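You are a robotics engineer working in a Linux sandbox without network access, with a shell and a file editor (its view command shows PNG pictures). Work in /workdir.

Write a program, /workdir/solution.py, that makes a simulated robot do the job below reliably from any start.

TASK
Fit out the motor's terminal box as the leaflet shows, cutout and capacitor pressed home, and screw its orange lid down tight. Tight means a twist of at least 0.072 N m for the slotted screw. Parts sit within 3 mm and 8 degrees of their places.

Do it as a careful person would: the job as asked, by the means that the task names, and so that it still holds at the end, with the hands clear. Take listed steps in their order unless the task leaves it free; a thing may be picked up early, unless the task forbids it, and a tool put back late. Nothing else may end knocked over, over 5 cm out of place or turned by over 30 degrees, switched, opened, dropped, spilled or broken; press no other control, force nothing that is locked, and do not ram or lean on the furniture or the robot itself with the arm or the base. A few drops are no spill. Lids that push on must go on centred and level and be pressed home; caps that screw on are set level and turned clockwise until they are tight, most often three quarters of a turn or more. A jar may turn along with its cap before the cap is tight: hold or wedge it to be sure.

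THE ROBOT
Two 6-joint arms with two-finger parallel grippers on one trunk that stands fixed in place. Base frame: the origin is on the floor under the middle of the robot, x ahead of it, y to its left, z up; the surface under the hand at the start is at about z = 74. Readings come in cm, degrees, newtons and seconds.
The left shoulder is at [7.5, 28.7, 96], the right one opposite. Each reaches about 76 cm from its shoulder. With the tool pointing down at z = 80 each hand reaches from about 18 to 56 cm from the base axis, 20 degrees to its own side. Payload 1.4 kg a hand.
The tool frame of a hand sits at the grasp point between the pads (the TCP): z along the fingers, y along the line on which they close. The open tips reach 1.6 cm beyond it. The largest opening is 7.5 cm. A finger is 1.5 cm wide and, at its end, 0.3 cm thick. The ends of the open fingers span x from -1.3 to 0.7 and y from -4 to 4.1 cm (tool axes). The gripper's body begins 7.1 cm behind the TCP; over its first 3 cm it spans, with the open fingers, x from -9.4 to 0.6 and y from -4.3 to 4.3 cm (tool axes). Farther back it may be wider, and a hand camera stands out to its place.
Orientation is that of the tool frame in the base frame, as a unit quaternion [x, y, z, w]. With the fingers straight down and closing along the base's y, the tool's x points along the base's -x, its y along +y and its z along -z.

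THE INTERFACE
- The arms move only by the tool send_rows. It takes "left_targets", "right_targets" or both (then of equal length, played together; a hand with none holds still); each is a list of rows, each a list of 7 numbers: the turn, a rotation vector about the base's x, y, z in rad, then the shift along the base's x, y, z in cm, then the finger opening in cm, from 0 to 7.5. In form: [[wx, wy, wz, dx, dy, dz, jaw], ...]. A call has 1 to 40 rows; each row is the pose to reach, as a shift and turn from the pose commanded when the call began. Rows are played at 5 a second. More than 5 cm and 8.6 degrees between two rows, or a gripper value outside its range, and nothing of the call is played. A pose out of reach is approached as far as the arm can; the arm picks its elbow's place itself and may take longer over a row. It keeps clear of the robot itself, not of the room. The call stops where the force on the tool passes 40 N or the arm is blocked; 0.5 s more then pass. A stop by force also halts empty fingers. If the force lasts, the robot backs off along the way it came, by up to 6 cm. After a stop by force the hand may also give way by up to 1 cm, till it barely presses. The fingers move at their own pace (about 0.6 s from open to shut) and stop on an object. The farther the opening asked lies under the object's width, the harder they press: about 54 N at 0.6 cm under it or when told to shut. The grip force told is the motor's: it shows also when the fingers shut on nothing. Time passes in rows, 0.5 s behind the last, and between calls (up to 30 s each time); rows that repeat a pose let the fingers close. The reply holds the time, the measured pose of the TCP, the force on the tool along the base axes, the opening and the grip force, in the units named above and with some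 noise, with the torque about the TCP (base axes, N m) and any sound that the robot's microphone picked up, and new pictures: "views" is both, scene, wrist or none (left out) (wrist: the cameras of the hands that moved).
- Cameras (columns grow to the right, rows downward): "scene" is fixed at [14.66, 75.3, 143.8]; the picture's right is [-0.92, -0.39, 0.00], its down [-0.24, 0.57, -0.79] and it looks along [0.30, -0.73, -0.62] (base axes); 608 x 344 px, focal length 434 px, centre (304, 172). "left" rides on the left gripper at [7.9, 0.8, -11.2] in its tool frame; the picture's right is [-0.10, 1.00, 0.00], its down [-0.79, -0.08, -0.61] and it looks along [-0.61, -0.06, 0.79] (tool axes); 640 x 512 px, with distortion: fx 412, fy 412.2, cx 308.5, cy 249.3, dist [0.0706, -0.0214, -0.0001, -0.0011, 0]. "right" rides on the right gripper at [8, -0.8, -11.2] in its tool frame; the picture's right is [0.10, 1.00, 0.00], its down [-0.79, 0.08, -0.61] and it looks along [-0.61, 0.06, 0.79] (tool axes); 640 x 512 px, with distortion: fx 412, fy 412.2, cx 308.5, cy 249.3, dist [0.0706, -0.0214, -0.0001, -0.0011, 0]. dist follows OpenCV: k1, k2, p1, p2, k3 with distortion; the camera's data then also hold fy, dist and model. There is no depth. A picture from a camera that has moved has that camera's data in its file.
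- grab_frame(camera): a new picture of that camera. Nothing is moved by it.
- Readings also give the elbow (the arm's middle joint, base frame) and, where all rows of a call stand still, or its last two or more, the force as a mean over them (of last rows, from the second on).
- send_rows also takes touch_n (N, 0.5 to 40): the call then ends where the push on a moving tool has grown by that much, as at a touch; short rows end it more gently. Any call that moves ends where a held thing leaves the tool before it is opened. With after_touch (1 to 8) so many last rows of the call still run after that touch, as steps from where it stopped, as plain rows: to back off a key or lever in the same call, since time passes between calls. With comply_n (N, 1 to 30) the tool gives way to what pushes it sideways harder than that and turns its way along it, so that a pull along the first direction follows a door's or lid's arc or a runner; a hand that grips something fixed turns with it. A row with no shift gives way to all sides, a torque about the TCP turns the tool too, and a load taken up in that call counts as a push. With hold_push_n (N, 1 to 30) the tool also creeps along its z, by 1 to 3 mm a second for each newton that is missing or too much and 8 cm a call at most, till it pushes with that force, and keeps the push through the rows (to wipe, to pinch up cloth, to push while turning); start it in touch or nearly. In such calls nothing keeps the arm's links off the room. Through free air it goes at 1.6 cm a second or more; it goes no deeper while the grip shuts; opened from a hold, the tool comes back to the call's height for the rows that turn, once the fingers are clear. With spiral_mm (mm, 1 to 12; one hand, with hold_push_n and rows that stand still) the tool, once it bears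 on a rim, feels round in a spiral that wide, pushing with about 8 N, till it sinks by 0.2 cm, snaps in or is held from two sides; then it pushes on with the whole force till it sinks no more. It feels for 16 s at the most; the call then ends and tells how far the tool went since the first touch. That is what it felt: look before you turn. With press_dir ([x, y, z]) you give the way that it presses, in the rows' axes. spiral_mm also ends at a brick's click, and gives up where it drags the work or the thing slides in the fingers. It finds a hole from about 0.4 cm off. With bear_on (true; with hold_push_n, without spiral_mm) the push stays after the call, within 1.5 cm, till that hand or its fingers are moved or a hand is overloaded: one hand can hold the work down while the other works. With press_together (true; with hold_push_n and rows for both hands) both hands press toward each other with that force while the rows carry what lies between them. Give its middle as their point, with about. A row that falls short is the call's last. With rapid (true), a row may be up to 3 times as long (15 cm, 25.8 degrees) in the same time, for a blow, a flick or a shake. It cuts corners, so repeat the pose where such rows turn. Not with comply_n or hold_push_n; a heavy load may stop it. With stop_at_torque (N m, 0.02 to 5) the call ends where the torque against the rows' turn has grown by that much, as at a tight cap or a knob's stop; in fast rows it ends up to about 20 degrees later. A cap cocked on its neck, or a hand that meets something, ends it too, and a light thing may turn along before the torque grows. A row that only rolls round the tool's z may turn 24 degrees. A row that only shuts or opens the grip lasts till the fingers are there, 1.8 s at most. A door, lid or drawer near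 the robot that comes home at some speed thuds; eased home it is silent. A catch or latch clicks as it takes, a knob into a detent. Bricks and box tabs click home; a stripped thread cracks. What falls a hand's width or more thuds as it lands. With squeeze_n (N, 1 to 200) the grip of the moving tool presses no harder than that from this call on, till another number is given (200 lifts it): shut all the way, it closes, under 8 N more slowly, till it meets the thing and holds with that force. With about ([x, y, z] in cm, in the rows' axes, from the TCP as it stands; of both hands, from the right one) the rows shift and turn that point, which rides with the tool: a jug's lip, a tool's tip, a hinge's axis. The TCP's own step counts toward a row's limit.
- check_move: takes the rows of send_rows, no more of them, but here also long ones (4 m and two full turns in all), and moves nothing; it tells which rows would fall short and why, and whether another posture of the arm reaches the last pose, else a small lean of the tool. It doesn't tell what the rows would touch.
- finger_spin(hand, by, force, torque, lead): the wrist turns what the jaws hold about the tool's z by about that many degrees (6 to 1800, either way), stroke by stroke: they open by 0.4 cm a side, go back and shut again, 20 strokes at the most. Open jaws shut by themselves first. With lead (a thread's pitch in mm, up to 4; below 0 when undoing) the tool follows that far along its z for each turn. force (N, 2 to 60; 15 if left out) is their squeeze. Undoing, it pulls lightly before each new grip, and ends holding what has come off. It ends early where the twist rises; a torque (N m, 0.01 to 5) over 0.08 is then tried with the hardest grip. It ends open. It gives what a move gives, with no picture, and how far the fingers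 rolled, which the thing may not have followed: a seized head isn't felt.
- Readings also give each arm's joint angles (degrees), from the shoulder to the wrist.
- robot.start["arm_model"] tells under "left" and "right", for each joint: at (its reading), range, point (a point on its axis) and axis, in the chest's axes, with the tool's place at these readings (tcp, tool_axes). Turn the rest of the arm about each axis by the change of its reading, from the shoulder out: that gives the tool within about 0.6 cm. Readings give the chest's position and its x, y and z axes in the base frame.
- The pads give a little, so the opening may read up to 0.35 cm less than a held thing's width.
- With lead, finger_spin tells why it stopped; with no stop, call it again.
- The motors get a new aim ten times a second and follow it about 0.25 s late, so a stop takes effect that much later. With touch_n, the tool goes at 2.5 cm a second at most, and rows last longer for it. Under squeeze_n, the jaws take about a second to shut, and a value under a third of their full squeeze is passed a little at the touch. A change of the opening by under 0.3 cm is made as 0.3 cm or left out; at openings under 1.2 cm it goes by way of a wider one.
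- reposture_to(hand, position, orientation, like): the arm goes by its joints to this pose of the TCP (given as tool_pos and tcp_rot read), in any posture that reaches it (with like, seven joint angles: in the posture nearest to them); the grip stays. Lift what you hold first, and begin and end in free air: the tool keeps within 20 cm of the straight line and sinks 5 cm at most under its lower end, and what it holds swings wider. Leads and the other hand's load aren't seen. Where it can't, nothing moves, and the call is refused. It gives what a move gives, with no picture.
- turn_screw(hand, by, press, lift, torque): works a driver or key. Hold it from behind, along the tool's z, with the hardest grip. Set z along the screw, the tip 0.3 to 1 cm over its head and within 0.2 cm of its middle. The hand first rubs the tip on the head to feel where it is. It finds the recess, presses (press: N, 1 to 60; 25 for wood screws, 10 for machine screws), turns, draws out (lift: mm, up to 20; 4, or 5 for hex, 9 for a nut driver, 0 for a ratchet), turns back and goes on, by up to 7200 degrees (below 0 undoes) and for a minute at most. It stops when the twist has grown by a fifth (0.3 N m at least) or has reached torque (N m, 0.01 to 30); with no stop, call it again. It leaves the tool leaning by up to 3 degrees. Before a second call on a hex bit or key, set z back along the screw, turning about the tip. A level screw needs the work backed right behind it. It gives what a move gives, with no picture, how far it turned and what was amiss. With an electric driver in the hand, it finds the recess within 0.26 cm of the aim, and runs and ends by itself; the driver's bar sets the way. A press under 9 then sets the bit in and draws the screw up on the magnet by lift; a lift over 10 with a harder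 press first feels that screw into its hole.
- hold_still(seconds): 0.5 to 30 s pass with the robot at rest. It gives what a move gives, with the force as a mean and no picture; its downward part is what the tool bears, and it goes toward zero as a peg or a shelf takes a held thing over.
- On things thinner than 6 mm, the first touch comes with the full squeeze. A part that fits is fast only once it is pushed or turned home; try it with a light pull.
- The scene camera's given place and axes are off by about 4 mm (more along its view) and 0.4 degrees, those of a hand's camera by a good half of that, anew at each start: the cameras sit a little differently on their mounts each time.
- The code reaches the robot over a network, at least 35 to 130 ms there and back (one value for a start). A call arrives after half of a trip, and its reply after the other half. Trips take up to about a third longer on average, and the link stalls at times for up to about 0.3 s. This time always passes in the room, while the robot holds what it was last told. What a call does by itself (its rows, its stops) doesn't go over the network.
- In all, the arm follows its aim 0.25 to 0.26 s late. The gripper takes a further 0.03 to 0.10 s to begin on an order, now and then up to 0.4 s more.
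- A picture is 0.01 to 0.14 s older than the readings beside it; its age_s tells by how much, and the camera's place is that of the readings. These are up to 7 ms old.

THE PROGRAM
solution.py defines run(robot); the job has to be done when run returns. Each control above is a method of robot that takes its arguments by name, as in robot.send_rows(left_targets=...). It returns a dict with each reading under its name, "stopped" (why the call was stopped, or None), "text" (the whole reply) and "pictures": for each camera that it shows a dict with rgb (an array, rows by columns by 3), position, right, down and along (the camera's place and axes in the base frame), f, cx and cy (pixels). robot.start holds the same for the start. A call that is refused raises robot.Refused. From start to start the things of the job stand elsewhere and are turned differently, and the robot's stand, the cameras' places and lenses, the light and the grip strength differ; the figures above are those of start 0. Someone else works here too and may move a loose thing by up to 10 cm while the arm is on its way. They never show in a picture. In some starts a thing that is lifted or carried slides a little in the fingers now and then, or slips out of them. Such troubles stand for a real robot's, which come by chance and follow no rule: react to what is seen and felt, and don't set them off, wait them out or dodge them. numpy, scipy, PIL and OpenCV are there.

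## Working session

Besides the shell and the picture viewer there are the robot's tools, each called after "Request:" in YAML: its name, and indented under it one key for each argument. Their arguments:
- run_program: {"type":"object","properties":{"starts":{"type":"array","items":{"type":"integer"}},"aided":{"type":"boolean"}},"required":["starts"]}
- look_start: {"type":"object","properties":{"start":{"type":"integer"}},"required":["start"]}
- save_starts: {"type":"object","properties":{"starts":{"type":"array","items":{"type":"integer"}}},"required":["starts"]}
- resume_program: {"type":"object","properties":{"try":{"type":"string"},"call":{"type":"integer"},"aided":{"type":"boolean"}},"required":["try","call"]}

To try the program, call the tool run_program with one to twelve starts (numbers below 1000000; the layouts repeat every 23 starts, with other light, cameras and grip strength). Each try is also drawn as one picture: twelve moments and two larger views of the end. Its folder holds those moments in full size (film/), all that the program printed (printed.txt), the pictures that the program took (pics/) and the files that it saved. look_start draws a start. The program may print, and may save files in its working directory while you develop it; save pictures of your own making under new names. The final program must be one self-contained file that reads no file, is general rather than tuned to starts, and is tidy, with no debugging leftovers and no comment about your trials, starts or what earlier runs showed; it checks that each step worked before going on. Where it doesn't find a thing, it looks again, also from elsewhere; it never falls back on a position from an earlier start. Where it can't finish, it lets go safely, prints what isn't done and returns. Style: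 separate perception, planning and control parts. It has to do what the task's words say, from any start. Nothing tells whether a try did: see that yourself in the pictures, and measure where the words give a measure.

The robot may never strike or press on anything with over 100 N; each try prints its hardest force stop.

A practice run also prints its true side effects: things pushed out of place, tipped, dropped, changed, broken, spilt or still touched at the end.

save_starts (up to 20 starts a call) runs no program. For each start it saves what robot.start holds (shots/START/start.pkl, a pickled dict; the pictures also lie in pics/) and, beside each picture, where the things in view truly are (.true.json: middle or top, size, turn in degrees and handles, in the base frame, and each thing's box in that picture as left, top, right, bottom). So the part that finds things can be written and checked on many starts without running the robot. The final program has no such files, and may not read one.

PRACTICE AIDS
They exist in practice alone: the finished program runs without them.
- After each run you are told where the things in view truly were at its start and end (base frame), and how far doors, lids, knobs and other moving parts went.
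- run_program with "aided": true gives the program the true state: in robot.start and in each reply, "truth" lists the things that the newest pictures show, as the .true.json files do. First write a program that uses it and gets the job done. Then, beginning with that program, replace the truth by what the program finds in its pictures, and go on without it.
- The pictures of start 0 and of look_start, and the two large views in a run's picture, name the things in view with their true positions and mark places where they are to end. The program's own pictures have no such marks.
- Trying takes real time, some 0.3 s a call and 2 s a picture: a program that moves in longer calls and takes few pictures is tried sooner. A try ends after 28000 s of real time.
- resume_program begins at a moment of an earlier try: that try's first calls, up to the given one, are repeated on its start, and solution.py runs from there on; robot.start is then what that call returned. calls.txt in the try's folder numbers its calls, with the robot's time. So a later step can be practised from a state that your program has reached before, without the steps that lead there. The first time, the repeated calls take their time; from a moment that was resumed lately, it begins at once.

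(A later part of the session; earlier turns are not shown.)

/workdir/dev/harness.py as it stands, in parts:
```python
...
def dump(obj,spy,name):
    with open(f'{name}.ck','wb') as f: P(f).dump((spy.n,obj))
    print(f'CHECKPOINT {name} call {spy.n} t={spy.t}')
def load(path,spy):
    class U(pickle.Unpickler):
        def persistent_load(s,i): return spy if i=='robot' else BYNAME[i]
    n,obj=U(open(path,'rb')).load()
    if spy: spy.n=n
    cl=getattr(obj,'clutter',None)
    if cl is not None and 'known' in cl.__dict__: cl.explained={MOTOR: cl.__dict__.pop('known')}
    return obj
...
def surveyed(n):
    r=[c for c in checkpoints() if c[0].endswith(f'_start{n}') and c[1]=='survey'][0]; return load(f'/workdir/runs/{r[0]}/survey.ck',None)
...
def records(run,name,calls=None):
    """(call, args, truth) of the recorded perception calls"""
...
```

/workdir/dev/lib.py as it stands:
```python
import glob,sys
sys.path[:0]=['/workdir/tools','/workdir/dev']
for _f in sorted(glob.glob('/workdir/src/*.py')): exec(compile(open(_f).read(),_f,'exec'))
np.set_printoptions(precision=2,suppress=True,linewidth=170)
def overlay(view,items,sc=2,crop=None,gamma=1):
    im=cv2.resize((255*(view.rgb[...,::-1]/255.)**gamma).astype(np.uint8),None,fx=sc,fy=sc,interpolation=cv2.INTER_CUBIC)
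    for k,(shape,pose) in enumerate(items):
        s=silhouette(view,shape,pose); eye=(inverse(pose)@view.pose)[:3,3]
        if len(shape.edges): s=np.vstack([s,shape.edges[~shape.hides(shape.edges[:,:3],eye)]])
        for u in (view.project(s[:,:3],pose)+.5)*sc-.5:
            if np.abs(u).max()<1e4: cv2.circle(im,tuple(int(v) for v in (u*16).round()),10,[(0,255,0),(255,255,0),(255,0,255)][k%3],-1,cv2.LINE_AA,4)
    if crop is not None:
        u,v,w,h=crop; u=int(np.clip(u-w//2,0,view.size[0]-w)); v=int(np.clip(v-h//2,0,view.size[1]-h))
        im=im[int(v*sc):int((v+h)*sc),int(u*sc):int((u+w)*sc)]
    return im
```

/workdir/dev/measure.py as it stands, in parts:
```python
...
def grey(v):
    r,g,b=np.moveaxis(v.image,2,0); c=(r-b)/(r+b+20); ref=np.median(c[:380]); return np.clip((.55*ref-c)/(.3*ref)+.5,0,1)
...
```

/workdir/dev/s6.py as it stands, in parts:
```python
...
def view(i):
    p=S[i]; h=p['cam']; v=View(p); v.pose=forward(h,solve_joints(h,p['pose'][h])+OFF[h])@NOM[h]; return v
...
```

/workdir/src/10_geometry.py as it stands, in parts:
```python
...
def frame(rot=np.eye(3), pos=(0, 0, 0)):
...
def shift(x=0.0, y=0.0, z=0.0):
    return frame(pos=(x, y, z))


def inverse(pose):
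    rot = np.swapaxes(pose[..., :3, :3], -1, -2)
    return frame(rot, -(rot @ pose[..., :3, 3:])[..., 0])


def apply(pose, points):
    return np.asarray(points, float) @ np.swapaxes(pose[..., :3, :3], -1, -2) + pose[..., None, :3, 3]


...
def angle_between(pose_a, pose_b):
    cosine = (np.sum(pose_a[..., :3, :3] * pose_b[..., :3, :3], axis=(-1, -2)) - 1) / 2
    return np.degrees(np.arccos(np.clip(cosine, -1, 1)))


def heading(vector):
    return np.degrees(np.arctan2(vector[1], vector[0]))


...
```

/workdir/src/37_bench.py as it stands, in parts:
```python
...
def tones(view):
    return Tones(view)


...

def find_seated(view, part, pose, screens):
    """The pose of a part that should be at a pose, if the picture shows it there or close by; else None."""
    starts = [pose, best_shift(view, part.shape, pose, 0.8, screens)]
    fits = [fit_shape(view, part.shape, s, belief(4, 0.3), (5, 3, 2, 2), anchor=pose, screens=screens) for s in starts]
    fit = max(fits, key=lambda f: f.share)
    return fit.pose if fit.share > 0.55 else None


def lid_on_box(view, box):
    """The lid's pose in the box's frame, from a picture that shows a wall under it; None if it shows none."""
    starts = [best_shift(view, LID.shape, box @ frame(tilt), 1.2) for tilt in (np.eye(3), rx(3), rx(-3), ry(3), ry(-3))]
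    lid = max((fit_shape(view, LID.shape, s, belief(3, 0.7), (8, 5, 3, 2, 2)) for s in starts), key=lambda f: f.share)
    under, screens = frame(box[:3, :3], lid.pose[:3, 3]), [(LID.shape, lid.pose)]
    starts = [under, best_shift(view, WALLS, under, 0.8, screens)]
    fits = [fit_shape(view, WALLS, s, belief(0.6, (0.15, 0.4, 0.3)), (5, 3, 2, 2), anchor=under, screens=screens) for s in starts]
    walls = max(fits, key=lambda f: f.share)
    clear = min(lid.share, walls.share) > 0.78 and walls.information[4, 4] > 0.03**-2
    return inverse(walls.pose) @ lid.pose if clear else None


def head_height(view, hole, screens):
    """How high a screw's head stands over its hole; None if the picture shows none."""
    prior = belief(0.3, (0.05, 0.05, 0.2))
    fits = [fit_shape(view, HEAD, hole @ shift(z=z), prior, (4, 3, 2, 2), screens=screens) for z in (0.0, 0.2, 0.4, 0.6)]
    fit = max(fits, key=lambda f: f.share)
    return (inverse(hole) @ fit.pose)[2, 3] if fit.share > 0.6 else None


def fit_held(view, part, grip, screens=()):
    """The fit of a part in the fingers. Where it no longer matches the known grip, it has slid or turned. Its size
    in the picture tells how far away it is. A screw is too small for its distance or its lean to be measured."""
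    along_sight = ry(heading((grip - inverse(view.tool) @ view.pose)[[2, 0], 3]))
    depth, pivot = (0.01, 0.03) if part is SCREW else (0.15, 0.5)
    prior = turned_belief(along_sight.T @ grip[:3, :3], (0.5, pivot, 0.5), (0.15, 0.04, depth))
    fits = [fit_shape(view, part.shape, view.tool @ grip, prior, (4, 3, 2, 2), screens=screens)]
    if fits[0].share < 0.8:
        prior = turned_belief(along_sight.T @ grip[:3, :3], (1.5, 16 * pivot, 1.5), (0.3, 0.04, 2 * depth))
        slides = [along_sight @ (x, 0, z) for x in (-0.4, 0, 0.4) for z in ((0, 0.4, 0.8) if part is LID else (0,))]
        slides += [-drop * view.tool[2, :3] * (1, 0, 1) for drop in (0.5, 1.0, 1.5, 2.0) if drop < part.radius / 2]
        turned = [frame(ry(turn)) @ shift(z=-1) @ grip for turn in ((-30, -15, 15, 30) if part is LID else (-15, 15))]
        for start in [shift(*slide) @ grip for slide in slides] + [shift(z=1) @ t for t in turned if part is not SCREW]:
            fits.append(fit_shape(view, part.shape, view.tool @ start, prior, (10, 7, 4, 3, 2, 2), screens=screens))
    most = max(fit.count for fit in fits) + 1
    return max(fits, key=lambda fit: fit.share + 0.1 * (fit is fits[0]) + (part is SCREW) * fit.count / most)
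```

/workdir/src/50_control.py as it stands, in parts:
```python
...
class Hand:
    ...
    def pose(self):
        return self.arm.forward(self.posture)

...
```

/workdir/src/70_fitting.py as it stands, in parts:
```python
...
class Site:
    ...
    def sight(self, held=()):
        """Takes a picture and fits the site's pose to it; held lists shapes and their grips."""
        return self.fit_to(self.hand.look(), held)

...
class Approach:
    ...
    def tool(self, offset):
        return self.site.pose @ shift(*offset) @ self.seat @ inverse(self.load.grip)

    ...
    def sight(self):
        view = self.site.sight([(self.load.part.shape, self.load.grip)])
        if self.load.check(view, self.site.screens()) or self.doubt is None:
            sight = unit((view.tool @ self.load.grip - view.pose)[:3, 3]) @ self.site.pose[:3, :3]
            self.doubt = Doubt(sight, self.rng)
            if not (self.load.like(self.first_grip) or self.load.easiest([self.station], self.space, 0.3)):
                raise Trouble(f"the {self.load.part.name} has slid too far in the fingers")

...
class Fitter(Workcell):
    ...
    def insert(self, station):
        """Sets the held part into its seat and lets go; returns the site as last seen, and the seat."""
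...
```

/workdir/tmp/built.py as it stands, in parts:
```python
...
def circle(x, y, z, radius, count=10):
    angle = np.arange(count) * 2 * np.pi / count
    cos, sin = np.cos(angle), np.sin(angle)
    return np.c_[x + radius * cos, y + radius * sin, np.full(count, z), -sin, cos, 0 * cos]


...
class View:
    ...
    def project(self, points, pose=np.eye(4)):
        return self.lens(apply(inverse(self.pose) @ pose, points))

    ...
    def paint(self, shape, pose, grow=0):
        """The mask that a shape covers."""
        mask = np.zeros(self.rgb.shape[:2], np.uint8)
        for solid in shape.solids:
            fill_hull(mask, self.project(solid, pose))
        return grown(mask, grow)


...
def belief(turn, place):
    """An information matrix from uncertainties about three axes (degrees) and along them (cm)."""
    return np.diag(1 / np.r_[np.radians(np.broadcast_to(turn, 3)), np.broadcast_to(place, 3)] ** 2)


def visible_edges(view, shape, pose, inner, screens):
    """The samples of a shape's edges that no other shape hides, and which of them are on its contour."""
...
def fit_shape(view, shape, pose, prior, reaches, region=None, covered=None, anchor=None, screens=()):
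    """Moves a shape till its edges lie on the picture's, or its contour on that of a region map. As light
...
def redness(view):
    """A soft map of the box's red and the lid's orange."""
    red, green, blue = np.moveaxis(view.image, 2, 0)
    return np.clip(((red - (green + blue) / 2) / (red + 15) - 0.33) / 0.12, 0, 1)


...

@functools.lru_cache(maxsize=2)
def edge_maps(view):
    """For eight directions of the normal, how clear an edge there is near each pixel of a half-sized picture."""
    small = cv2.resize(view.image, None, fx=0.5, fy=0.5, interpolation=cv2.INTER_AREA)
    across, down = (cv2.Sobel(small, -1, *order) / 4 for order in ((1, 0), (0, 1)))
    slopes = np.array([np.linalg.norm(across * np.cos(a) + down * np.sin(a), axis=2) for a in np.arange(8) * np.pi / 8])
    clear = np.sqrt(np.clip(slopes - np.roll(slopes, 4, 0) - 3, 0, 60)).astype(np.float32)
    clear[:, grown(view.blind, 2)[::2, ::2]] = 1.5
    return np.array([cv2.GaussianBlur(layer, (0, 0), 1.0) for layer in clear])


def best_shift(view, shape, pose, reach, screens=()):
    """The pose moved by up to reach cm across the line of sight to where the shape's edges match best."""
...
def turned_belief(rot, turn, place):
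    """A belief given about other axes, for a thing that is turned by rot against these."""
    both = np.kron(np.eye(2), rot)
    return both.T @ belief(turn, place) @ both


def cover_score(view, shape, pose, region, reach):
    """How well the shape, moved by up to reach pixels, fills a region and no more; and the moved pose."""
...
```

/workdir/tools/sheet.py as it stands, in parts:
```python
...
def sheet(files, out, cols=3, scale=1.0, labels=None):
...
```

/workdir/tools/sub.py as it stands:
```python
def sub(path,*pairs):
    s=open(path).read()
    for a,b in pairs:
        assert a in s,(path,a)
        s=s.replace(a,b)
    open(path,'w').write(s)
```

View /workdir/tmp/a.jpg

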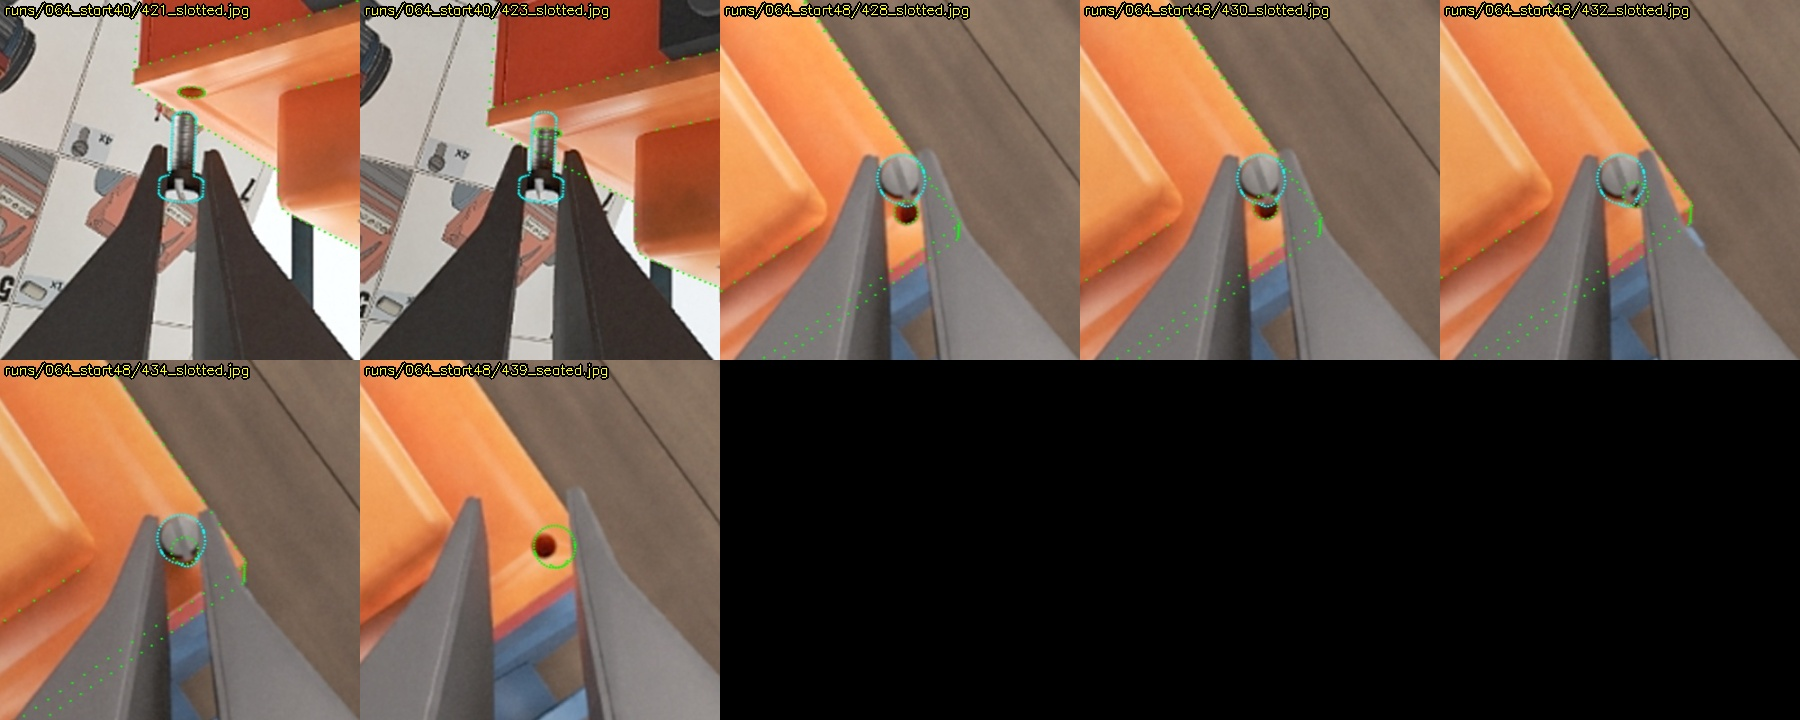

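```bash
cd /workdir/dev; sed -n '/^def spylog/,/^def /p' harness.py | head -8; cat > scr1.py <<'E'
from harness import *
import glob,os,collections
H=np.array(HOLES)[:,:2]
out=collections.defaultdict(list); keep=[]
for d in sorted(glob.glob('/workdir/runs/06[0-4]_*')):
    run=os.path.basename(d)
    if not os.path.exists(d+'/records.pkl'): continue
    motor=None; last=None
    try: c=surveyed(int(run.split('start')[1])); motor=[t for t in c.truth if 'motor' in t['name']][0]
    except Exception as e: print(run,e); continue
    B=frame(rz(motor['yaw']+90),[*motor['centre'][:2],88.6])@shift(0,.9,0)
    for n,a,tr in records(run,'fit_held'):
        if a[1] is not SCREW or n==last: continue
        last=n; v,part,grip=a[:3]; P=(v.tool@grip)[:3,3]
        ts=[t for t in tr if 'slotted' in t['name'] and np.linalg.norm(np.array(t['centre'])-P)<2.2 and t['centre'][2]>88]
        lid=[t for t in tr if 'lid' in t['name']]
        if ts:
            p=apply(inverse(B),[ts[0]['centre']])[0]; h=H[np.linalg.norm(H-p[:2],axis=1).argmin()]
            l=apply(inverse(B),[lid[0]['centre']])[0] if lid else None
            if l is not None and abs(l[2]-1.3)<.15 and p[2]<1.45: out[round(p[2],1)].append((np.linalg.norm(p[:2]-h),np.linalg.norm(p[:2]-h-l[:2])))
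for z in sorted(out): print(z,len(out[z]),'axis',np.round(np.sort([a for a,b in out[z]]),1).tolist())
for z in sorted(out): print(z,len(out[z]),'lid',np.round(np.sort([b for a,b in out[z]]),1).tolist())
E
time python scr1.py
```

```text
def spylog(run):
    L=pickle.load(open(f'/workdir/runs/{run}/spy.pkl','rb'))
    for e in L:
        for p in e[3].get('pictures',{}).values(): p['rgb']=cv2.imdecode(p['rgb'],1)
    return L
def save_overlay(name,view,items,centre=None,size=200,sc=3):
-0.1 1 axis [0.9]
0.1 1 axis [1.6]
0.4 25 axis [0.0, 0.0, 0.0, 0.0, 0.0, 0.0, 0.0, 0.0, 0.0, 0.0, 0.0, 0.0, 0.0, 0.0, 0.0, 0.0, 0.0, 0.0, 0.0, 0.0, 0.0, 0.1, 0.1, 0.1, 0.2]
0.5 8 axis [0.0, 0.0, 0.0, 0.1, 0.1, 0.1, 0.1, 0.1]
0.6 17 axis [0.0, 0.0, 0.0, 0.0, 0.0, 0.0, 0.0, 0.0, 0.1, 0.1, 0.1, 0.1, 0.1, 0.1, 0.1, 0.1, 0.1]
0.7 6 axis [0.0, 0.1, 0.1, 0.1, 0.1, 0.1]
0.8 25 axis [0.0, 0.0, 0.0, 0.1, 0.1, 0.1, 0.1, 0.1, 0.1, 0.1, 0.1, 0.1, 0.1, 0.1, 0.1, 0.1, 0.1, 0.1, 0.1, 0.1, 0.2, 0.2, 0.2, 0.2, 0.2]
0.9 16 axis [0.0, 0.1, 0.1, 0.1, 0.1, 0.1, 0.1, 0.2, 0.2, 0.2, 0.2, 0.2, 0.2, 0.2, 0.2, 0.2]
1.0 2 axis [0.1, 0.2]
1.1 2 axis [0.1, 1.8]
1.2 4 axis [0.1, 0.1, 0.2, 0.2]
1.3 44 axis [0.2, 0.2, 0.2, 0.2, 0.2, 0.3, 0.3, 0.3, 0.3, 0.3, 0.3, 0.3, 0.3, 0.3, 0.3, 0.3, 0.3, 0.3, 0.3, 0.3, 0.4, 0.4, 0.4, 0.4, 0.4, 0.4, 0.4, 0.4, 0.4, 0.4, 0.4, 0.5, 0.5, 0.6, 0.6, 0.6, 0.6, 0.7, 0.7, 0.8, 0.8, 0.9, 1.0, 1.3]
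1.4 5 axis [0.1, 0.1, 0.4, 0.5, 0.5]
-0.1 1 lid [0.9]
0.1 1 lid [1.6]
0.4 25 lid [0.0, 0.0, 0.0, 0.0, 0.0, 0.0, 0.0, 0.0, 0.0, 0.0, 0.0, 0.0, 0.0, 0.0, 0.0, 0.0, 0.0, 0.1, 0.1, 0.1, 0.1, 0.1, 0.1, 0.1, 0.2]
0.5 8 lid [0.0, 0.0, 0.0, 0.1, 0.1, 0.1, 0.1, 0.1]
0.6 17 lid [0.0, 0.0, 0.0, 0.0, 0.0, 0.1, 0.1, 0.1, 0.1, 0.1, 0.1, 0.1, 0.1, 0.1, 0.1, 0.1, 0.2]
0.7 6 lid [0.1, 0.1, 0.1, 0.1, 0.1, 0.1]
0.8 25 lid [0.0, 0.0, 0.0, 0.0, 0.1, 0.1, 0.1, 0.1, 0.1, 0.1, 0.1, 0.1, 0.1, 0.1, 0.1, 0.1, 0.1, 0.1, 0.1, 0.1, 0.1, 0.1, 0.2, 0.2, 0.2]
0.9 16 lid [0.0, 0.1, 0.1, 0.1, 0.1, 0.1, 0.1, 0.1, 0.2, 0.2, 0.2, 0.2, 0.2, 0.2, 0.2, 0.2]
1.0 2 lid [0.0, 0.1]
1.1 2 lid [0.1, 1.8]
1.2 4 lid [0.1, 0.1, 0.1, 0.2]
1.3 44 lid [0.1, 0.2, 0.2, 0.2, 0.2, 0.2, 0.2, 0.2, 0.2, 0.2, 0.2, 0.3, 0.3, 0.3, 0.3, 0.3, 0.3, 0.3, 0.3, 0.3, 0.4, 0.4, 0.4, 0.4, 0.4, 0.4, 0.4, 0.4, 0.4, 0.4, 0.4, 0.5, 0.5, 0.5, 0.6, 0.6, 0.6, 0.6, 0.7, 0.7, 0.8, 0.9, 1.0, 1.3]
1.4 5 lid [0.1, 0.1, 0.4, 0.5, 0.5]
real	0m27.149s
user	0m24.643s
sys	0m1.283s
```

```bash
cd /workdir/dev; cat > scr2.py <<'E'
from harness import *
import glob,os,sys
sys.path.insert(0,'/workdir/tools'); from sheet import sheet
def metal(view): return np.where(view.blind,0,2*tones(view).grey-1).astype(np.float32)
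def new(view,part,grip,screens=()):
    along_sight = ry(heading((grip - inverse(view.tool) @ view.pose)[[2, 0], 3]))
    prior = turned_belief(along_sight.T @ grip[:3, :3], (0.5, 0.03, 0.5), (0.15, 0.04, 0.01))
    starts=[shift(*along_sight@(x,0,0))@grip for x in (0,-.2,.2,-.4,.4,-.6,.6,-.8,.8)]
    fits=[fit_shape(view,part.shape,view.tool@s,prior,(4,3,2,2),screens=screens) for s in starts]
    vote=metal(view); most=max(f.count for f in fits)+1
    sc=[(f.share,f.count/most,cover_score(view,part.shape,f.pose,vote,0)[0],((inverse(view.tool)@f.pose-grip)[:3,3]@along_sight)[0]) for f in fits]
    return fits,np.array(sc)
if __name__=='__main__':
  R=[]
  for d in sorted(glob.glob('/workdir/runs/06[34]_*')):
    run=os.path.basename(d); last=None
    if not os.path.exists(d+'/records.pkl'): continue
    for n,a,tr in records(run,'fit_held'):
        if a[1] is not SCREW or n==last: continue
        last=n; v=a[0]
        fits,sc=new(*a); old=fit_held(*a)
        c=v.project((v.tool@shift(z=1.3))[None,:3,3])[0].astype(int)
        crop=cv2.resize(v.rgb[c[1]-45:c[1]+45,c[0]-35:c[0]+35,::-1].copy(),None,fx=2,fy=2,interpolation=cv2.INTER_CUBIC)
        ol=lambda P:(v.project(lib.visible_edges(v,SCREW.shape,P,False,())[0][:,:3],P)-c+(35,45)+.5)*2
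        R.append(dict(run=run,n=n,sc=sc,crop=crop,ol=[ol(f.pose) for f in fits],old=ol(old.pose),oldshare=old.share,prior=ol(v.tool@a[2])))
  pickle.dump(R,open('/workdir/tmp/scr2.pkl','wb')); print(len(R))
E
time python scr2.py
```

```text
655
real	5m10.932s
user	4m23.527s
sys	0m1.576s
```

```bash
cd /workdir/dev; cat > scr3.py <<'E'
import pickle,sys,numpy as np,cv2
sys.path.insert(0,'/workdir/tools'); from sheet import sheet
R=pickle.load(open('/workdir/tmp/scr2.pkl','rb'))
ims=[];lab=[]
for r in R:
    sc=r['sc']; tot=sc[:,0]+0.5*sc[:,1]+2*sc[:,2]-0.2*np.abs(sc[:,3]); k=tot.argmax()
    dn=np.linalg.norm(r['ol'][k].mean(0)-r['old'].mean(0))/2; dp=np.linalg.norm(r['ol'][k].mean(0)-r['prior'].mean(0))/2
    r['k']=k
    if dn>2.5 or sc[k,0]<0.5 or sc[k,2]<0.15:
        im=r['crop'].copy()
        for P,c in ((r['old'],(0,0,255)),(r['ol'][k],(0,255,0))):
            for p in P: cv2.circle(im,tuple(p.round().astype(int).tolist()),0,c,-1)
        ims.append(im); lab.append(f"{r['run'][-2:]}:{r['n']} {sc[k,0]:.1f} {sc[k,2]:.1f}")
print(len(ims)); sheet(ims[:84],'/workdir/tmp/a.jpg',14,1.0,lab[:84])
print(np.percentile([r['sc'][r['k'],2] for r in R],[1,5,25,50,75]),np.percentile([r['sc'][r['k'],0] for r in R],[1,5,25,50,75]))
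E
python scr3.py
```

```text
88
[0.01658471 0.18082001 0.25110227 0.2910952  0.32970595] [0.38888889 0.5        0.66666667 0.78947368 0.9       ]
```

View /workdir/tmp/a.jpg

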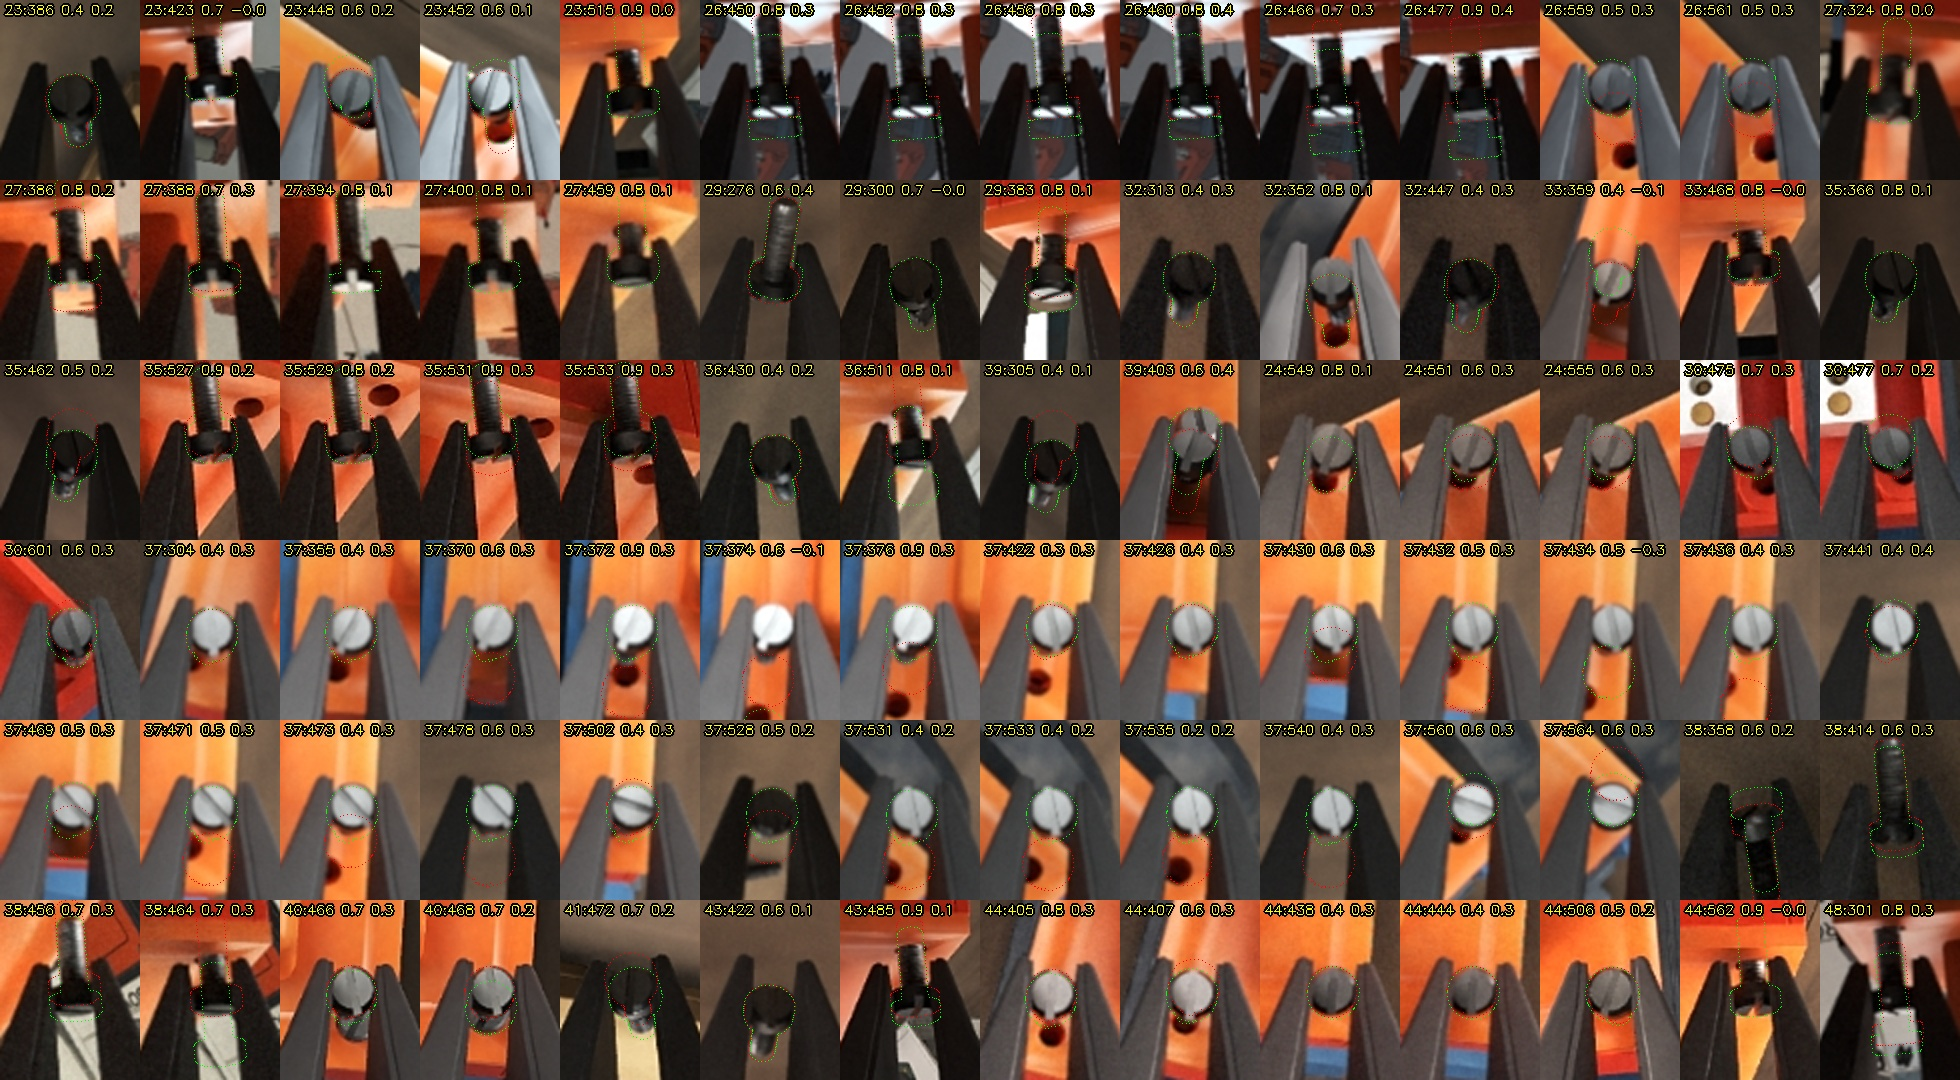

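```bash
cd /workdir; cat tools/sub.py | head -12; python - <<'E'
import sys; sys.path.insert(0,'/workdir/tools')
from sub import sub
s=open('/workdir/src/37_bench.py').read()
i=s.index('def find_seated')
j=s.index('def lid_on_box')
k=s.index('def head_height')
new=s[:i]+'''def fit_screw(view, shape, start, prior, reaches, **options):
    """The fit of a screw or of its head, whose share also counts how much of the head shows bare metal."""
    fit = fit_shape(view, shape, start, prior, reaches, **options)
    head = view.paint(HEAD, fit.pose) & ~view.blind
    fit.share = (fit.share + tones(view).grey[head].sum() / (head.sum() + 1)) / 2
    return fit


def find_seated(view, part, pose, screens):
    """The pose of a part that should be at a pose, if the picture shows it there or close by; else None."""
    fitter, least = (fit_screw, 0.65) if part is SCREW else (fit_shape, 0.55)
    starts = [pose, best_shift(view, part.shape, pose, 0.8, screens)]
    fits = [fitter(view, part.shape, s, belief(4, 0.3), (5, 3, 2, 2), anchor=pose, screens=screens) for s in starts]
    fit = max(fits, key=lambda f: f.share)
    return fit.pose if fit.share > least else None


'''+s[j:k]+'''def head_height(view, hole, screens):
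    """How high a screw's head stands over its hole; None if the picture shows none."""
    prior = belief(0.3, (0.05, 0.05, 0.2))
    fits = [fit_screw(view, HEAD, hole @ shift(z=z), prior, (4, 3, 2, 2), screens=screens) for z in (0.0, 0.2, 0.4, 0.6)]
    fit = max(fits, key=lambda f: f.share)
    return (inverse(hole) @ fit.pose)[2, 3] if fit.share > 0.7 else None


def fit_held_screw(view, grip, along_sight, screens):
    """A screw is too small for its distance or its lean to be measured: it is only moved across the line of sight."""
    prior = turned_belief(along_sight.T @ grip[:3, :3], (0.5, 0.03, 0.5), (0.15, 0.04, 0.01))
    starts = [view.tool @ shift(*along_sight @ (x, 0, 0)) @ grip for x in (0, -0.25, 0.25, -0.5, 0.5, -0.75, 0.75)]
    fits = [fit_screw(view, SCREW.shape, start, prior, (4, 3, 2, 2), screens=screens) for start in starts]
    most, known = max(fit.count for fit in fits) + 1, starts[0][:3, 3]
    return max(fits, key=lambda fit: fit.share + 0.4 * fit.count / most - 0.4 * np.linalg.norm(fit.pose[:3, 3] - known))


def fit_held(view, part, grip, screens=()):
    """The fit of a part in the fingers. Where it no longer matches the known grip, it has slid or turned. Its size
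    in the picture tells how far away it is."""
    along_sight = ry(heading((grip - inverse(view.tool) @ view.pose)[[2, 0], 3]))
    if part is SCREW:
        return fit_held_screw(view, grip, along_sight, screens)
    prior = turned_belief(along_sight.T @ grip[:3, :3], 0.5, (0.15, 0.04, 0.15))
    fits = [fit_shape(view, part.shape, view.tool @ grip, prior, (4, 3, 2, 2), screens=screens)]
    if fits[0].share < 0.8:
        prior = turned_belief(along_sight.T @ grip[:3, :3], (1.5, 8, 1.5), (0.3, 0.04, 0.3))
        slides = [along_sight @ (x, 0, z) for x in (-0.4, 0, 0.4) for z in ((0, 0.4, 0.8) if part is LID else (0,))]
        slides += [-drop * view.tool[2, :3] * (1, 0, 1) for drop in (0.5, 1.0, 1.5, 2.0) if drop < part.radius / 2]
        turned = [frame(ry(turn)) @ shift(z=-1) @ grip for turn in ((-30, -15, 15, 30) if part is LID else (-15, 15))]
        for start in [shift(*slide) @ grip for slide in slides] + [shift(z=1) @ t for t in turned]:
            fits.append(fit_shape(view, part.shape, view.tool @ start, prior, (10, 7, 4, 3, 2, 2), screens=screens))
    return max(fits, key=lambda fit: fit.share + 0.1 * (fit is fits[0]))
'''
open('/workdir/src/37_bench.py','w').write(new)
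E
cd dev; cat > scr2.py <<'E'
from harness import *
import glob,os,sys
sys.path.insert(0,'/workdir/tools'); from sheet import sheet
def crop(v,P,poses,sz=(35,45)):
    c=v.project(P[None,:3,3])[0].astype(int); im=cv2.getRectSubPix(v.rgb[...,::-1].copy(),(2*sz[0],2*sz[1]),(float(c[0])-.5,float(c[1])-.5))
    im=cv2.resize(im,None,fx=2,fy=2,interpolation=cv2.INTER_CUBIC)
    for Q,col,sh in poses:
        for p in (v.project(lib.visible_edges(v,sh,Q,False,())[0][:,:3],Q)-c+sz+.5)*2: cv2.circle(im,tuple(p.round().astype(int).tolist()),0,col,-1)
    return im
if __name__=='__main__':
  ims=[];lab=[];N=0;SH=[]
  for d in sorted(glob.glob('/workdir/runs/06[34]_*')):
    run=os.path.basename(d); last=None; grip=None
    if not os.path.exists(d+'/records.pkl'): continue
    for n,a,tr in records(run,'fit_held'):
        if a[1] is not SCREW or n==last: continue
        last=n; v=a[0]; N+=1
        first=len(a)==3 or not len(a[3])
        if grip is None or first and angle_between(grip,a[2])>3 or n-lastn>25: grip=a[2]; fresh=True
        else: fresh=False
        lastn=n
        f=fit_held(v,SCREW,grip,*a[3:]); ends=np.array([SCREW.low,SCREW.high]); SH.append(f.share)
        mv=np.abs(v.project(ends,f.pose)-v.project(ends,v.tool@grip)).max()
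        if mv>(7 if fresh else 2) or f.share<0.6:
            ims.append(crop(v,v.tool@shift(z=1.3),[(v.tool@grip,(0,0,255),SCREW.shape),(f.pose,(0,255,0),SCREW.shape)])); lab.append(f"{run[-2:]}:{n}{'F'*fresh} {f.share:.2f}")
        if fresh or mv>2: grip=inverse(v.tool)@f.pose
  print(N,len(ims),np.percentile(SH,[1,5,25,50])); sheet(ims[:70],'/workdir/tmp/a.jpg',14,1.0,lab[:70])
E
time python scr2.py
```

```text
def sub(path,*pairs):
    s=open(path).read()
    for a,b in pairs:
        assert a in s,(path,a)
        s=s.replace(a,b)
    open(path,'w').write(s)
655 94 [0.54 0.6  0.69 0.77]
real	2m55.553s
user	2m45.736s
sys	0m1.466s
```

View /workdir/tmp/a.jpg

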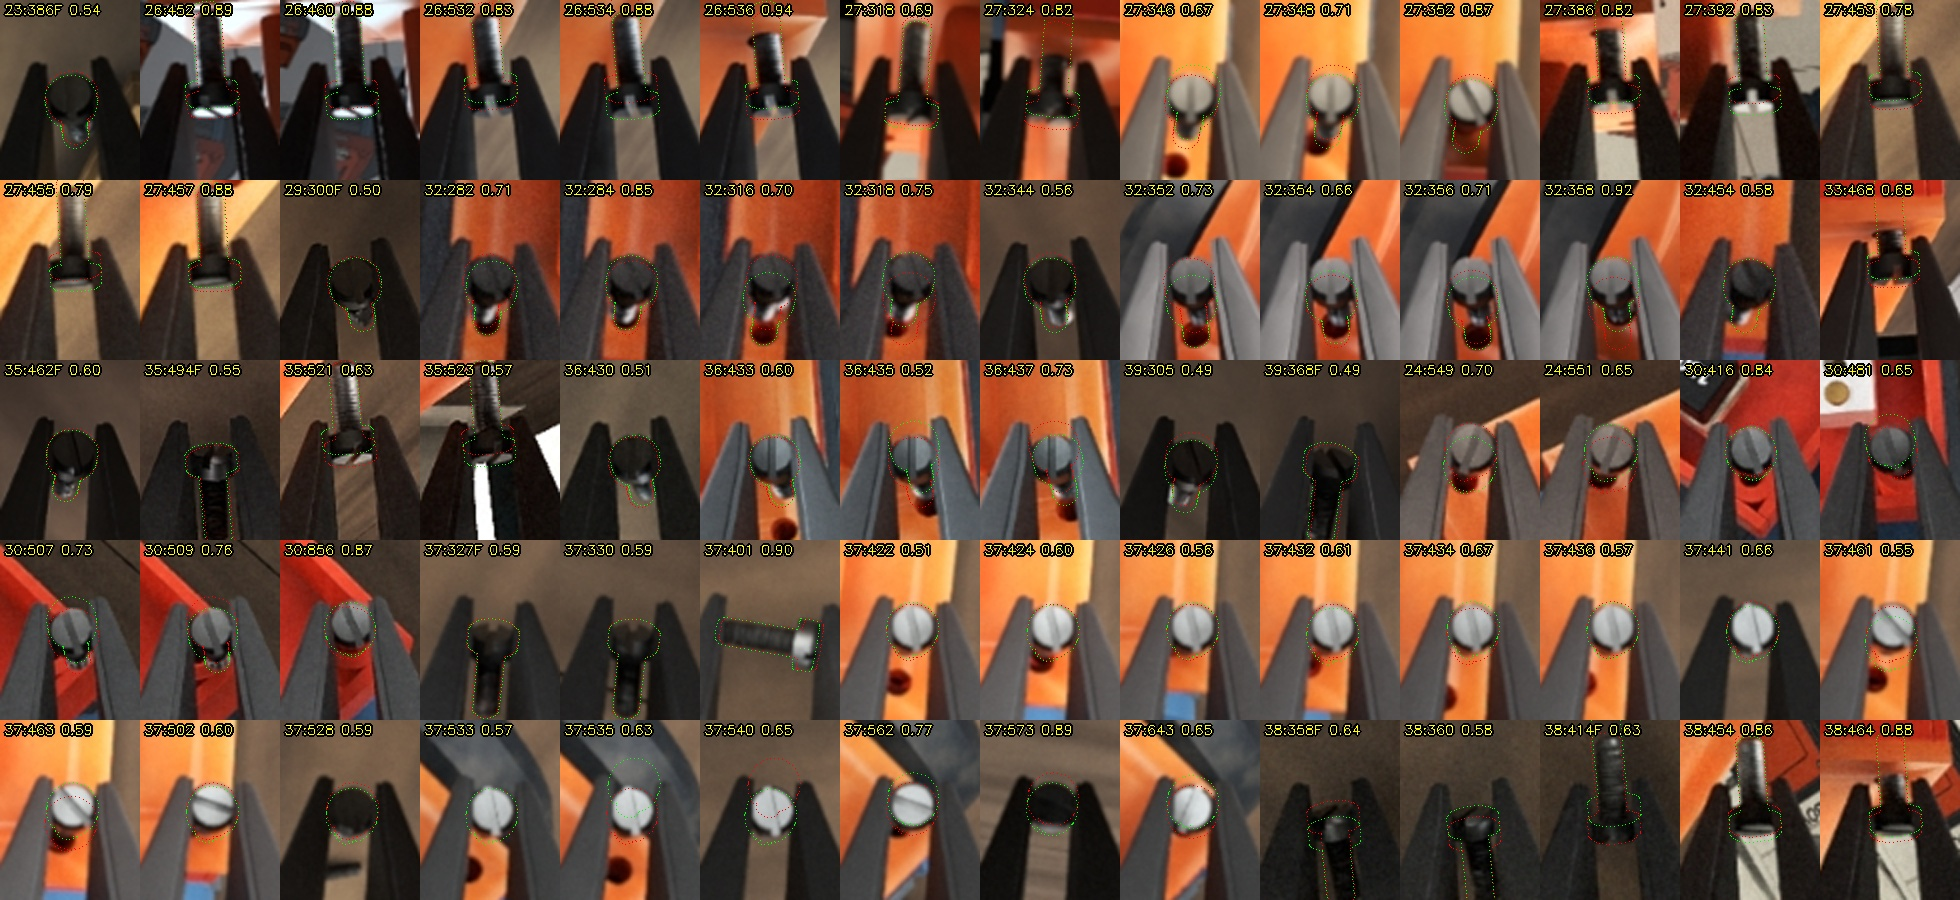

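```bash
cd /workdir; python - <<'E'
import sys; sys.path.insert(0,'/workdir/tools')
from sub import sub
sub('/workdir/src/37_bench.py',('''def fit_screw(view, shape, start, prior, reaches, **options):
    """The fit of a screw or of its head, whose share also counts how much of the head shows bare metal."""
    fit = fit_shape(view, shape, start, prior, reaches, **options)
    head = view.paint(HEAD, fit.pose) & ~view.blind
    fit.share = (fit.share + tones(view).grey[head].sum() / (head.sum() + 1)) / 2
    return fit
''','''@functools.lru_cache(maxsize=2)
def bare_metal(view):
    return np.minimum(tones(view).grey, 1 - redness(view))


def fit_screw(view, shape, start, prior, reaches, **options):
    """The fit of a screw or of its head, whose share also counts how much of the head shows bare metal."""
    fit = fit_shape(view, shape, start, prior, reaches, **options)
    head = view.paint(HEAD, fit.pose) & ~view.blind
    fit.share = (fit.share + bare_metal(view)[head].sum() / (head.sum() + 1)) / 2
    return fit
'''),('fit_screw(view, SCREW.shape, start, prior, (4, 3, 2, 2), screens=screens) for start in starts]','fit_screw(view, SCREW.shape, s, prior, (5, 3, 2), region=bare_metal(view), screens=screens) for s in starts]'))
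E
cd dev; time python scr2.py
```

```text
655 244 [0.46 0.54 0.61 0.67]
real	2m8.681s
user	2m7.019s
sys	0m1.172s
```

View /workdir/tmp/a.jpg

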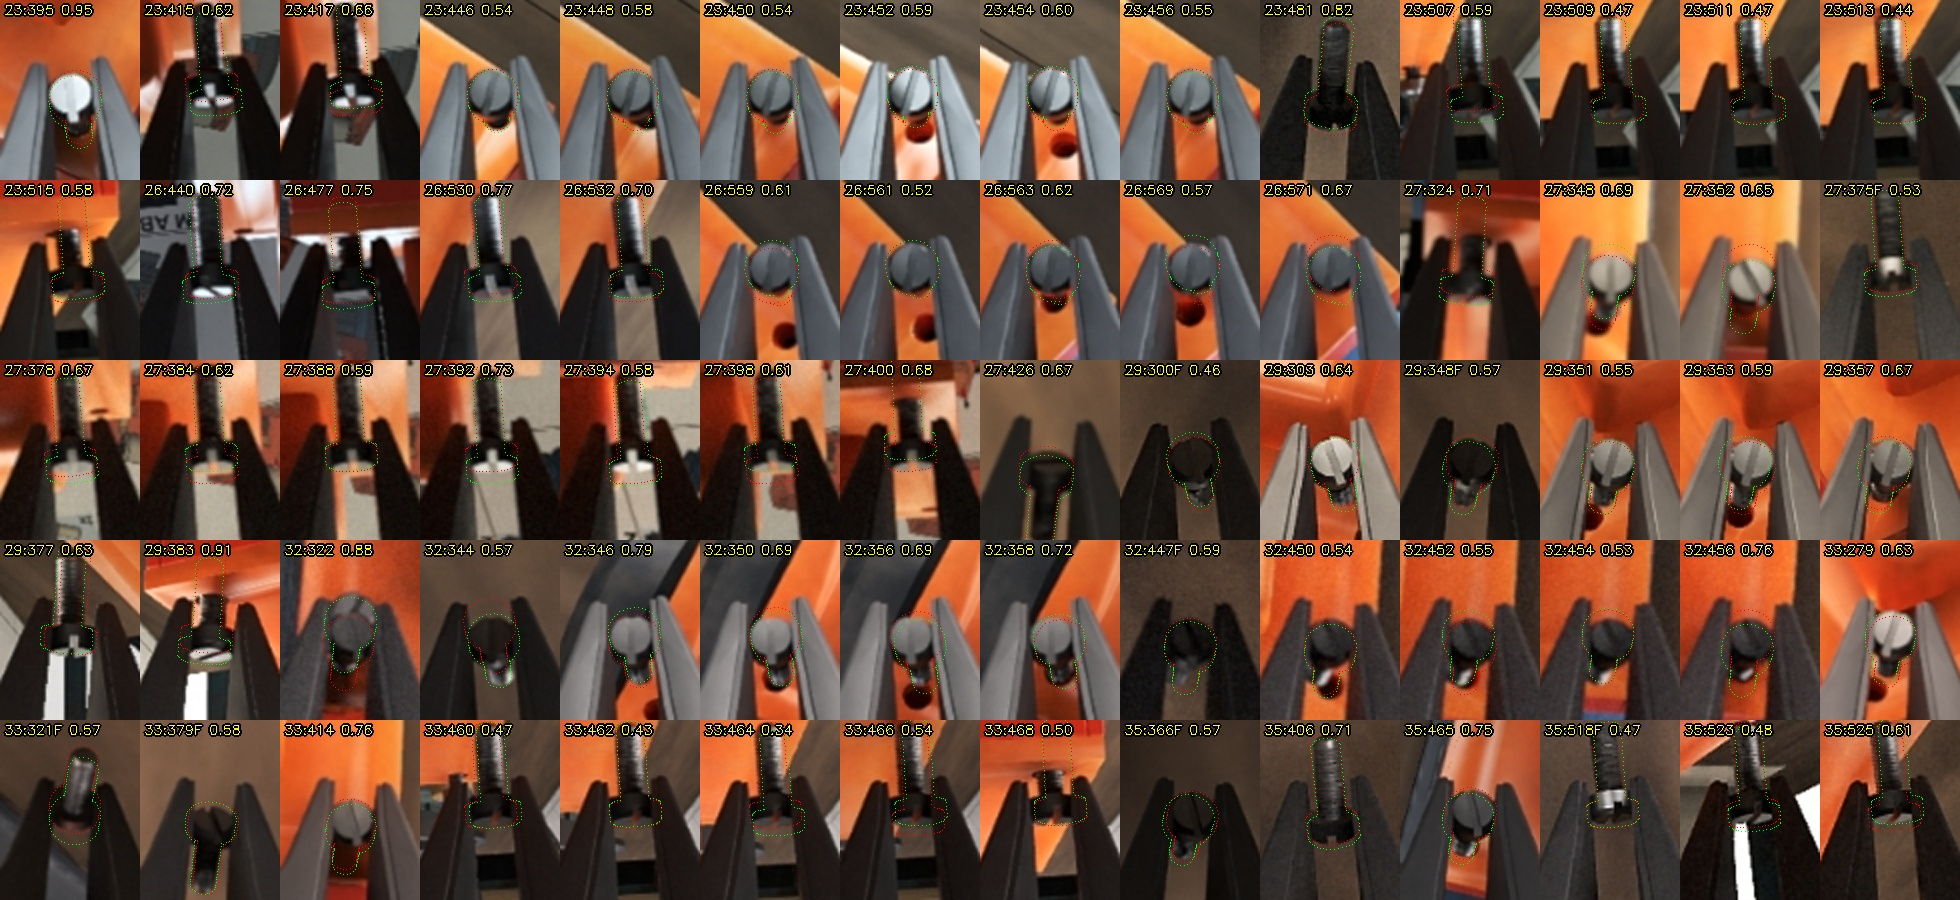

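```bash
cd /workdir/dev; cat > scr4.py <<'E'
from harness import *
import glob,os,sys
res=[]
for d in sorted(glob.glob('/workdir/runs/06[34]_*')):
    run=os.path.basename(d); last=None; seq=None
    if not os.path.exists(d+'/records.pkl'): continue
    for n,a,tr in records(run,'fit_held'):
        if a[1] is not SCREW or n==last: continue
        last=n; v=a[0]; first=len(a)==3 or not len(a[3])
        if first: seq=[]; res.append((run,n,seq)); grip=a[2]
        if seq is None: continue
        scr=a[3] if len(a)>3 else ()
        al=ry(heading((grip-inverse(v.tool)@v.pose)[[2,0],3])); prior=turned_belief(al.T@grip[:3,:3],(0.5,0.03,0.5),(0.15,0.04,0.01))
        f=fit_held(v,SCREW,grip,scr); g=fit_shape(v,SCREW.shape,f.pose,prior,(2,2),screens=scr)
        tight=turned_belief(al.T@grip[:3,:3],(0.5,0.03,0.5),(0.03,0.02,0.01))
        h=fit_shape(v,SCREW.shape,f.pose,tight,(3,2,2),screens=scr)
        if first: grip=inverse(v.tool)@f.pose
        seq.append([((inverse(v.tool)@x.pose)[:3,3]@al)[:2] for x in (f,g,h)]+[np.array([abs((v.pose[:3,2]@(v.tool@grip)[:3,2])),0])])
pickle.dump(res,open('/workdir/tmp/scr4.pkl','wb'))
E
python scr4.py; cat > scr5.py <<'E'
import pickle,numpy as np
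res=pickle.load(open('/workdir/tmp/scr4.pkl','rb'))
for top in (1,0):
  D=[];F=[]
  for run,n,seq in res:
    s=np.array(seq)
    if len(s)>3 and (s[0,3,0]>0.8)==top: m=np.median(s[1:,:3],0); D+=list(np.abs(s[1:,:3]-m)); F.append(s[0,:3]-m)
  D=np.array(D);F=np.array(F); print('top' if top else 'side',len(D),len(F))
  for k in range(3): print(k,'x',np.percentile(D[:,k,0],[50,80,90,95,99]).round(3),'y',np.percentile(D[:,k,1],[50,90,99]).round(3),'first',np.percentile(F[:,k,0],[5,25,50,75,95]).round(2))
E
python scr5.py
```

```text
top 406 61
0 x [0.008 0.087 0.161 0.2   0.256] y [0.004 0.027 0.058] first [-0.2  -0.06 -0.01  0.02  0.12]
1 x [0.01  0.06  0.156 0.178 0.242] y [0.006 0.028 0.066] first [-0.2  -0.04  0.    0.02  0.07]
2 x [0.009 0.075 0.156 0.179 0.244] y [0.005 0.025 0.052] first [-0.18 -0.05 -0.    0.04  0.09]
side 95 16
0 x [0.023 0.144 0.299 0.355 0.643] y [0.009 0.039 0.081] first [-0.02  0.05  0.08  0.13  0.29]
1 x [0.033 0.124 0.258 0.33  0.605] y [0.006 0.04  0.07 ] first [-0.01  0.03  0.06  0.11  0.23]
2 x [0.025 0.127 0.271 0.339 0.635] y [0.01  0.03  0.084] first [-0.01  0.03  0.06  0.13  0.25]
```

```bash
cd /workdir/dev; python - <<'E'
import pickle,numpy as np
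res=pickle.load(open('/workdir/tmp/scr4.pkl','rb'))
for run,n,seq in res:
    s=np.array(seq)
    if len(s)>3:
        x=s[:,1,0]-np.median(s[1:,1,0])
        if np.abs(x).max()>0.12: print(run[-2:],n,'top' if s[0,3,0]>0.8 else 'side',' '.join(f'{100*v:.0f}' for v in x[:16]))
E
```

```text
23 412 side 19 -9 -1 0 2 3
23 504 side -0 -22 13 0 1 -12
26 437 side 4 3 -0 1 0 -12 4 23 5 -0 5 -5 -9 -14 -74 60
26 556 top -3 5 14 -2 -5 -4 16 -3 2
27 343 top -0 0 17 -0 -9
27 375 side 9 -7 1 -1 6 13 16 -2 -6 -12 -12 29 28
29 374 side 10 22 -5 -1 1
32 313 top -1 -11 1 -1 23
32 447 top 1 -1 17 -10 1
33 275 top 2 1 1 0 0 -0 -0 -0 -0 -0 27
33 457 side 3 -0 -0 0 0 19
35 518 side 7 1 -1 -2 36 -7 0 1
36 430 top -2 0 -1 14 14 -1
36 502 side 13 -3 28 -4 3
39 276 top 1 -0 18 0 -0
39 388 top 1 -3 0 -1 19 38
24 367 top 1 0 -4 18 18 -6
24 546 top -18 1 2 -18 1 1 0 -0 -0 -19
30 348 top -5 14 1 -1 -13
30 413 top -20 -21 0 0 0 -20
30 468 top -20 0 -1 -0 0 -0 1
30 500 top 0 22 0 22 16 -1 -1 -1 -1 22 10 11 5 18 -0 -1
30 590 top -17 1 -17 -17 1 -17 -0 1 2 1 1 2 1 3 2 2
30 797 top -3 14 15 15 -5 -5 -3 -2 -2 -1 1 4 9
37 348 top -3 -4 19 -4 19 -5 -0 1 0 -0 0 1 -1
37 557 top -6 11 11 -13 -11
38 283 top -10 17 0 18 -3 -4
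38 380 top -50 1 1 0 -0 -2
38 452 side -2 0 -33 1 -36 -0 1
40 384 top 0 -5 13 0 -2 2
40 414 side 15 -0 -6 0 10
40 463 top 7 -1 0 5 3 0 -1 -0 -1 15
41 555 top -19 0 -0 0 -27
43 474 side 35 0 -1 1 -1 32
44 402 top -20 1 -29 0 0 -24
44 433 top 0 1 18 0 -1 -0
48 291 side 6 0 22 -8 8 -4 -6 33
48 425 top 4 -0 0 20 -1
```

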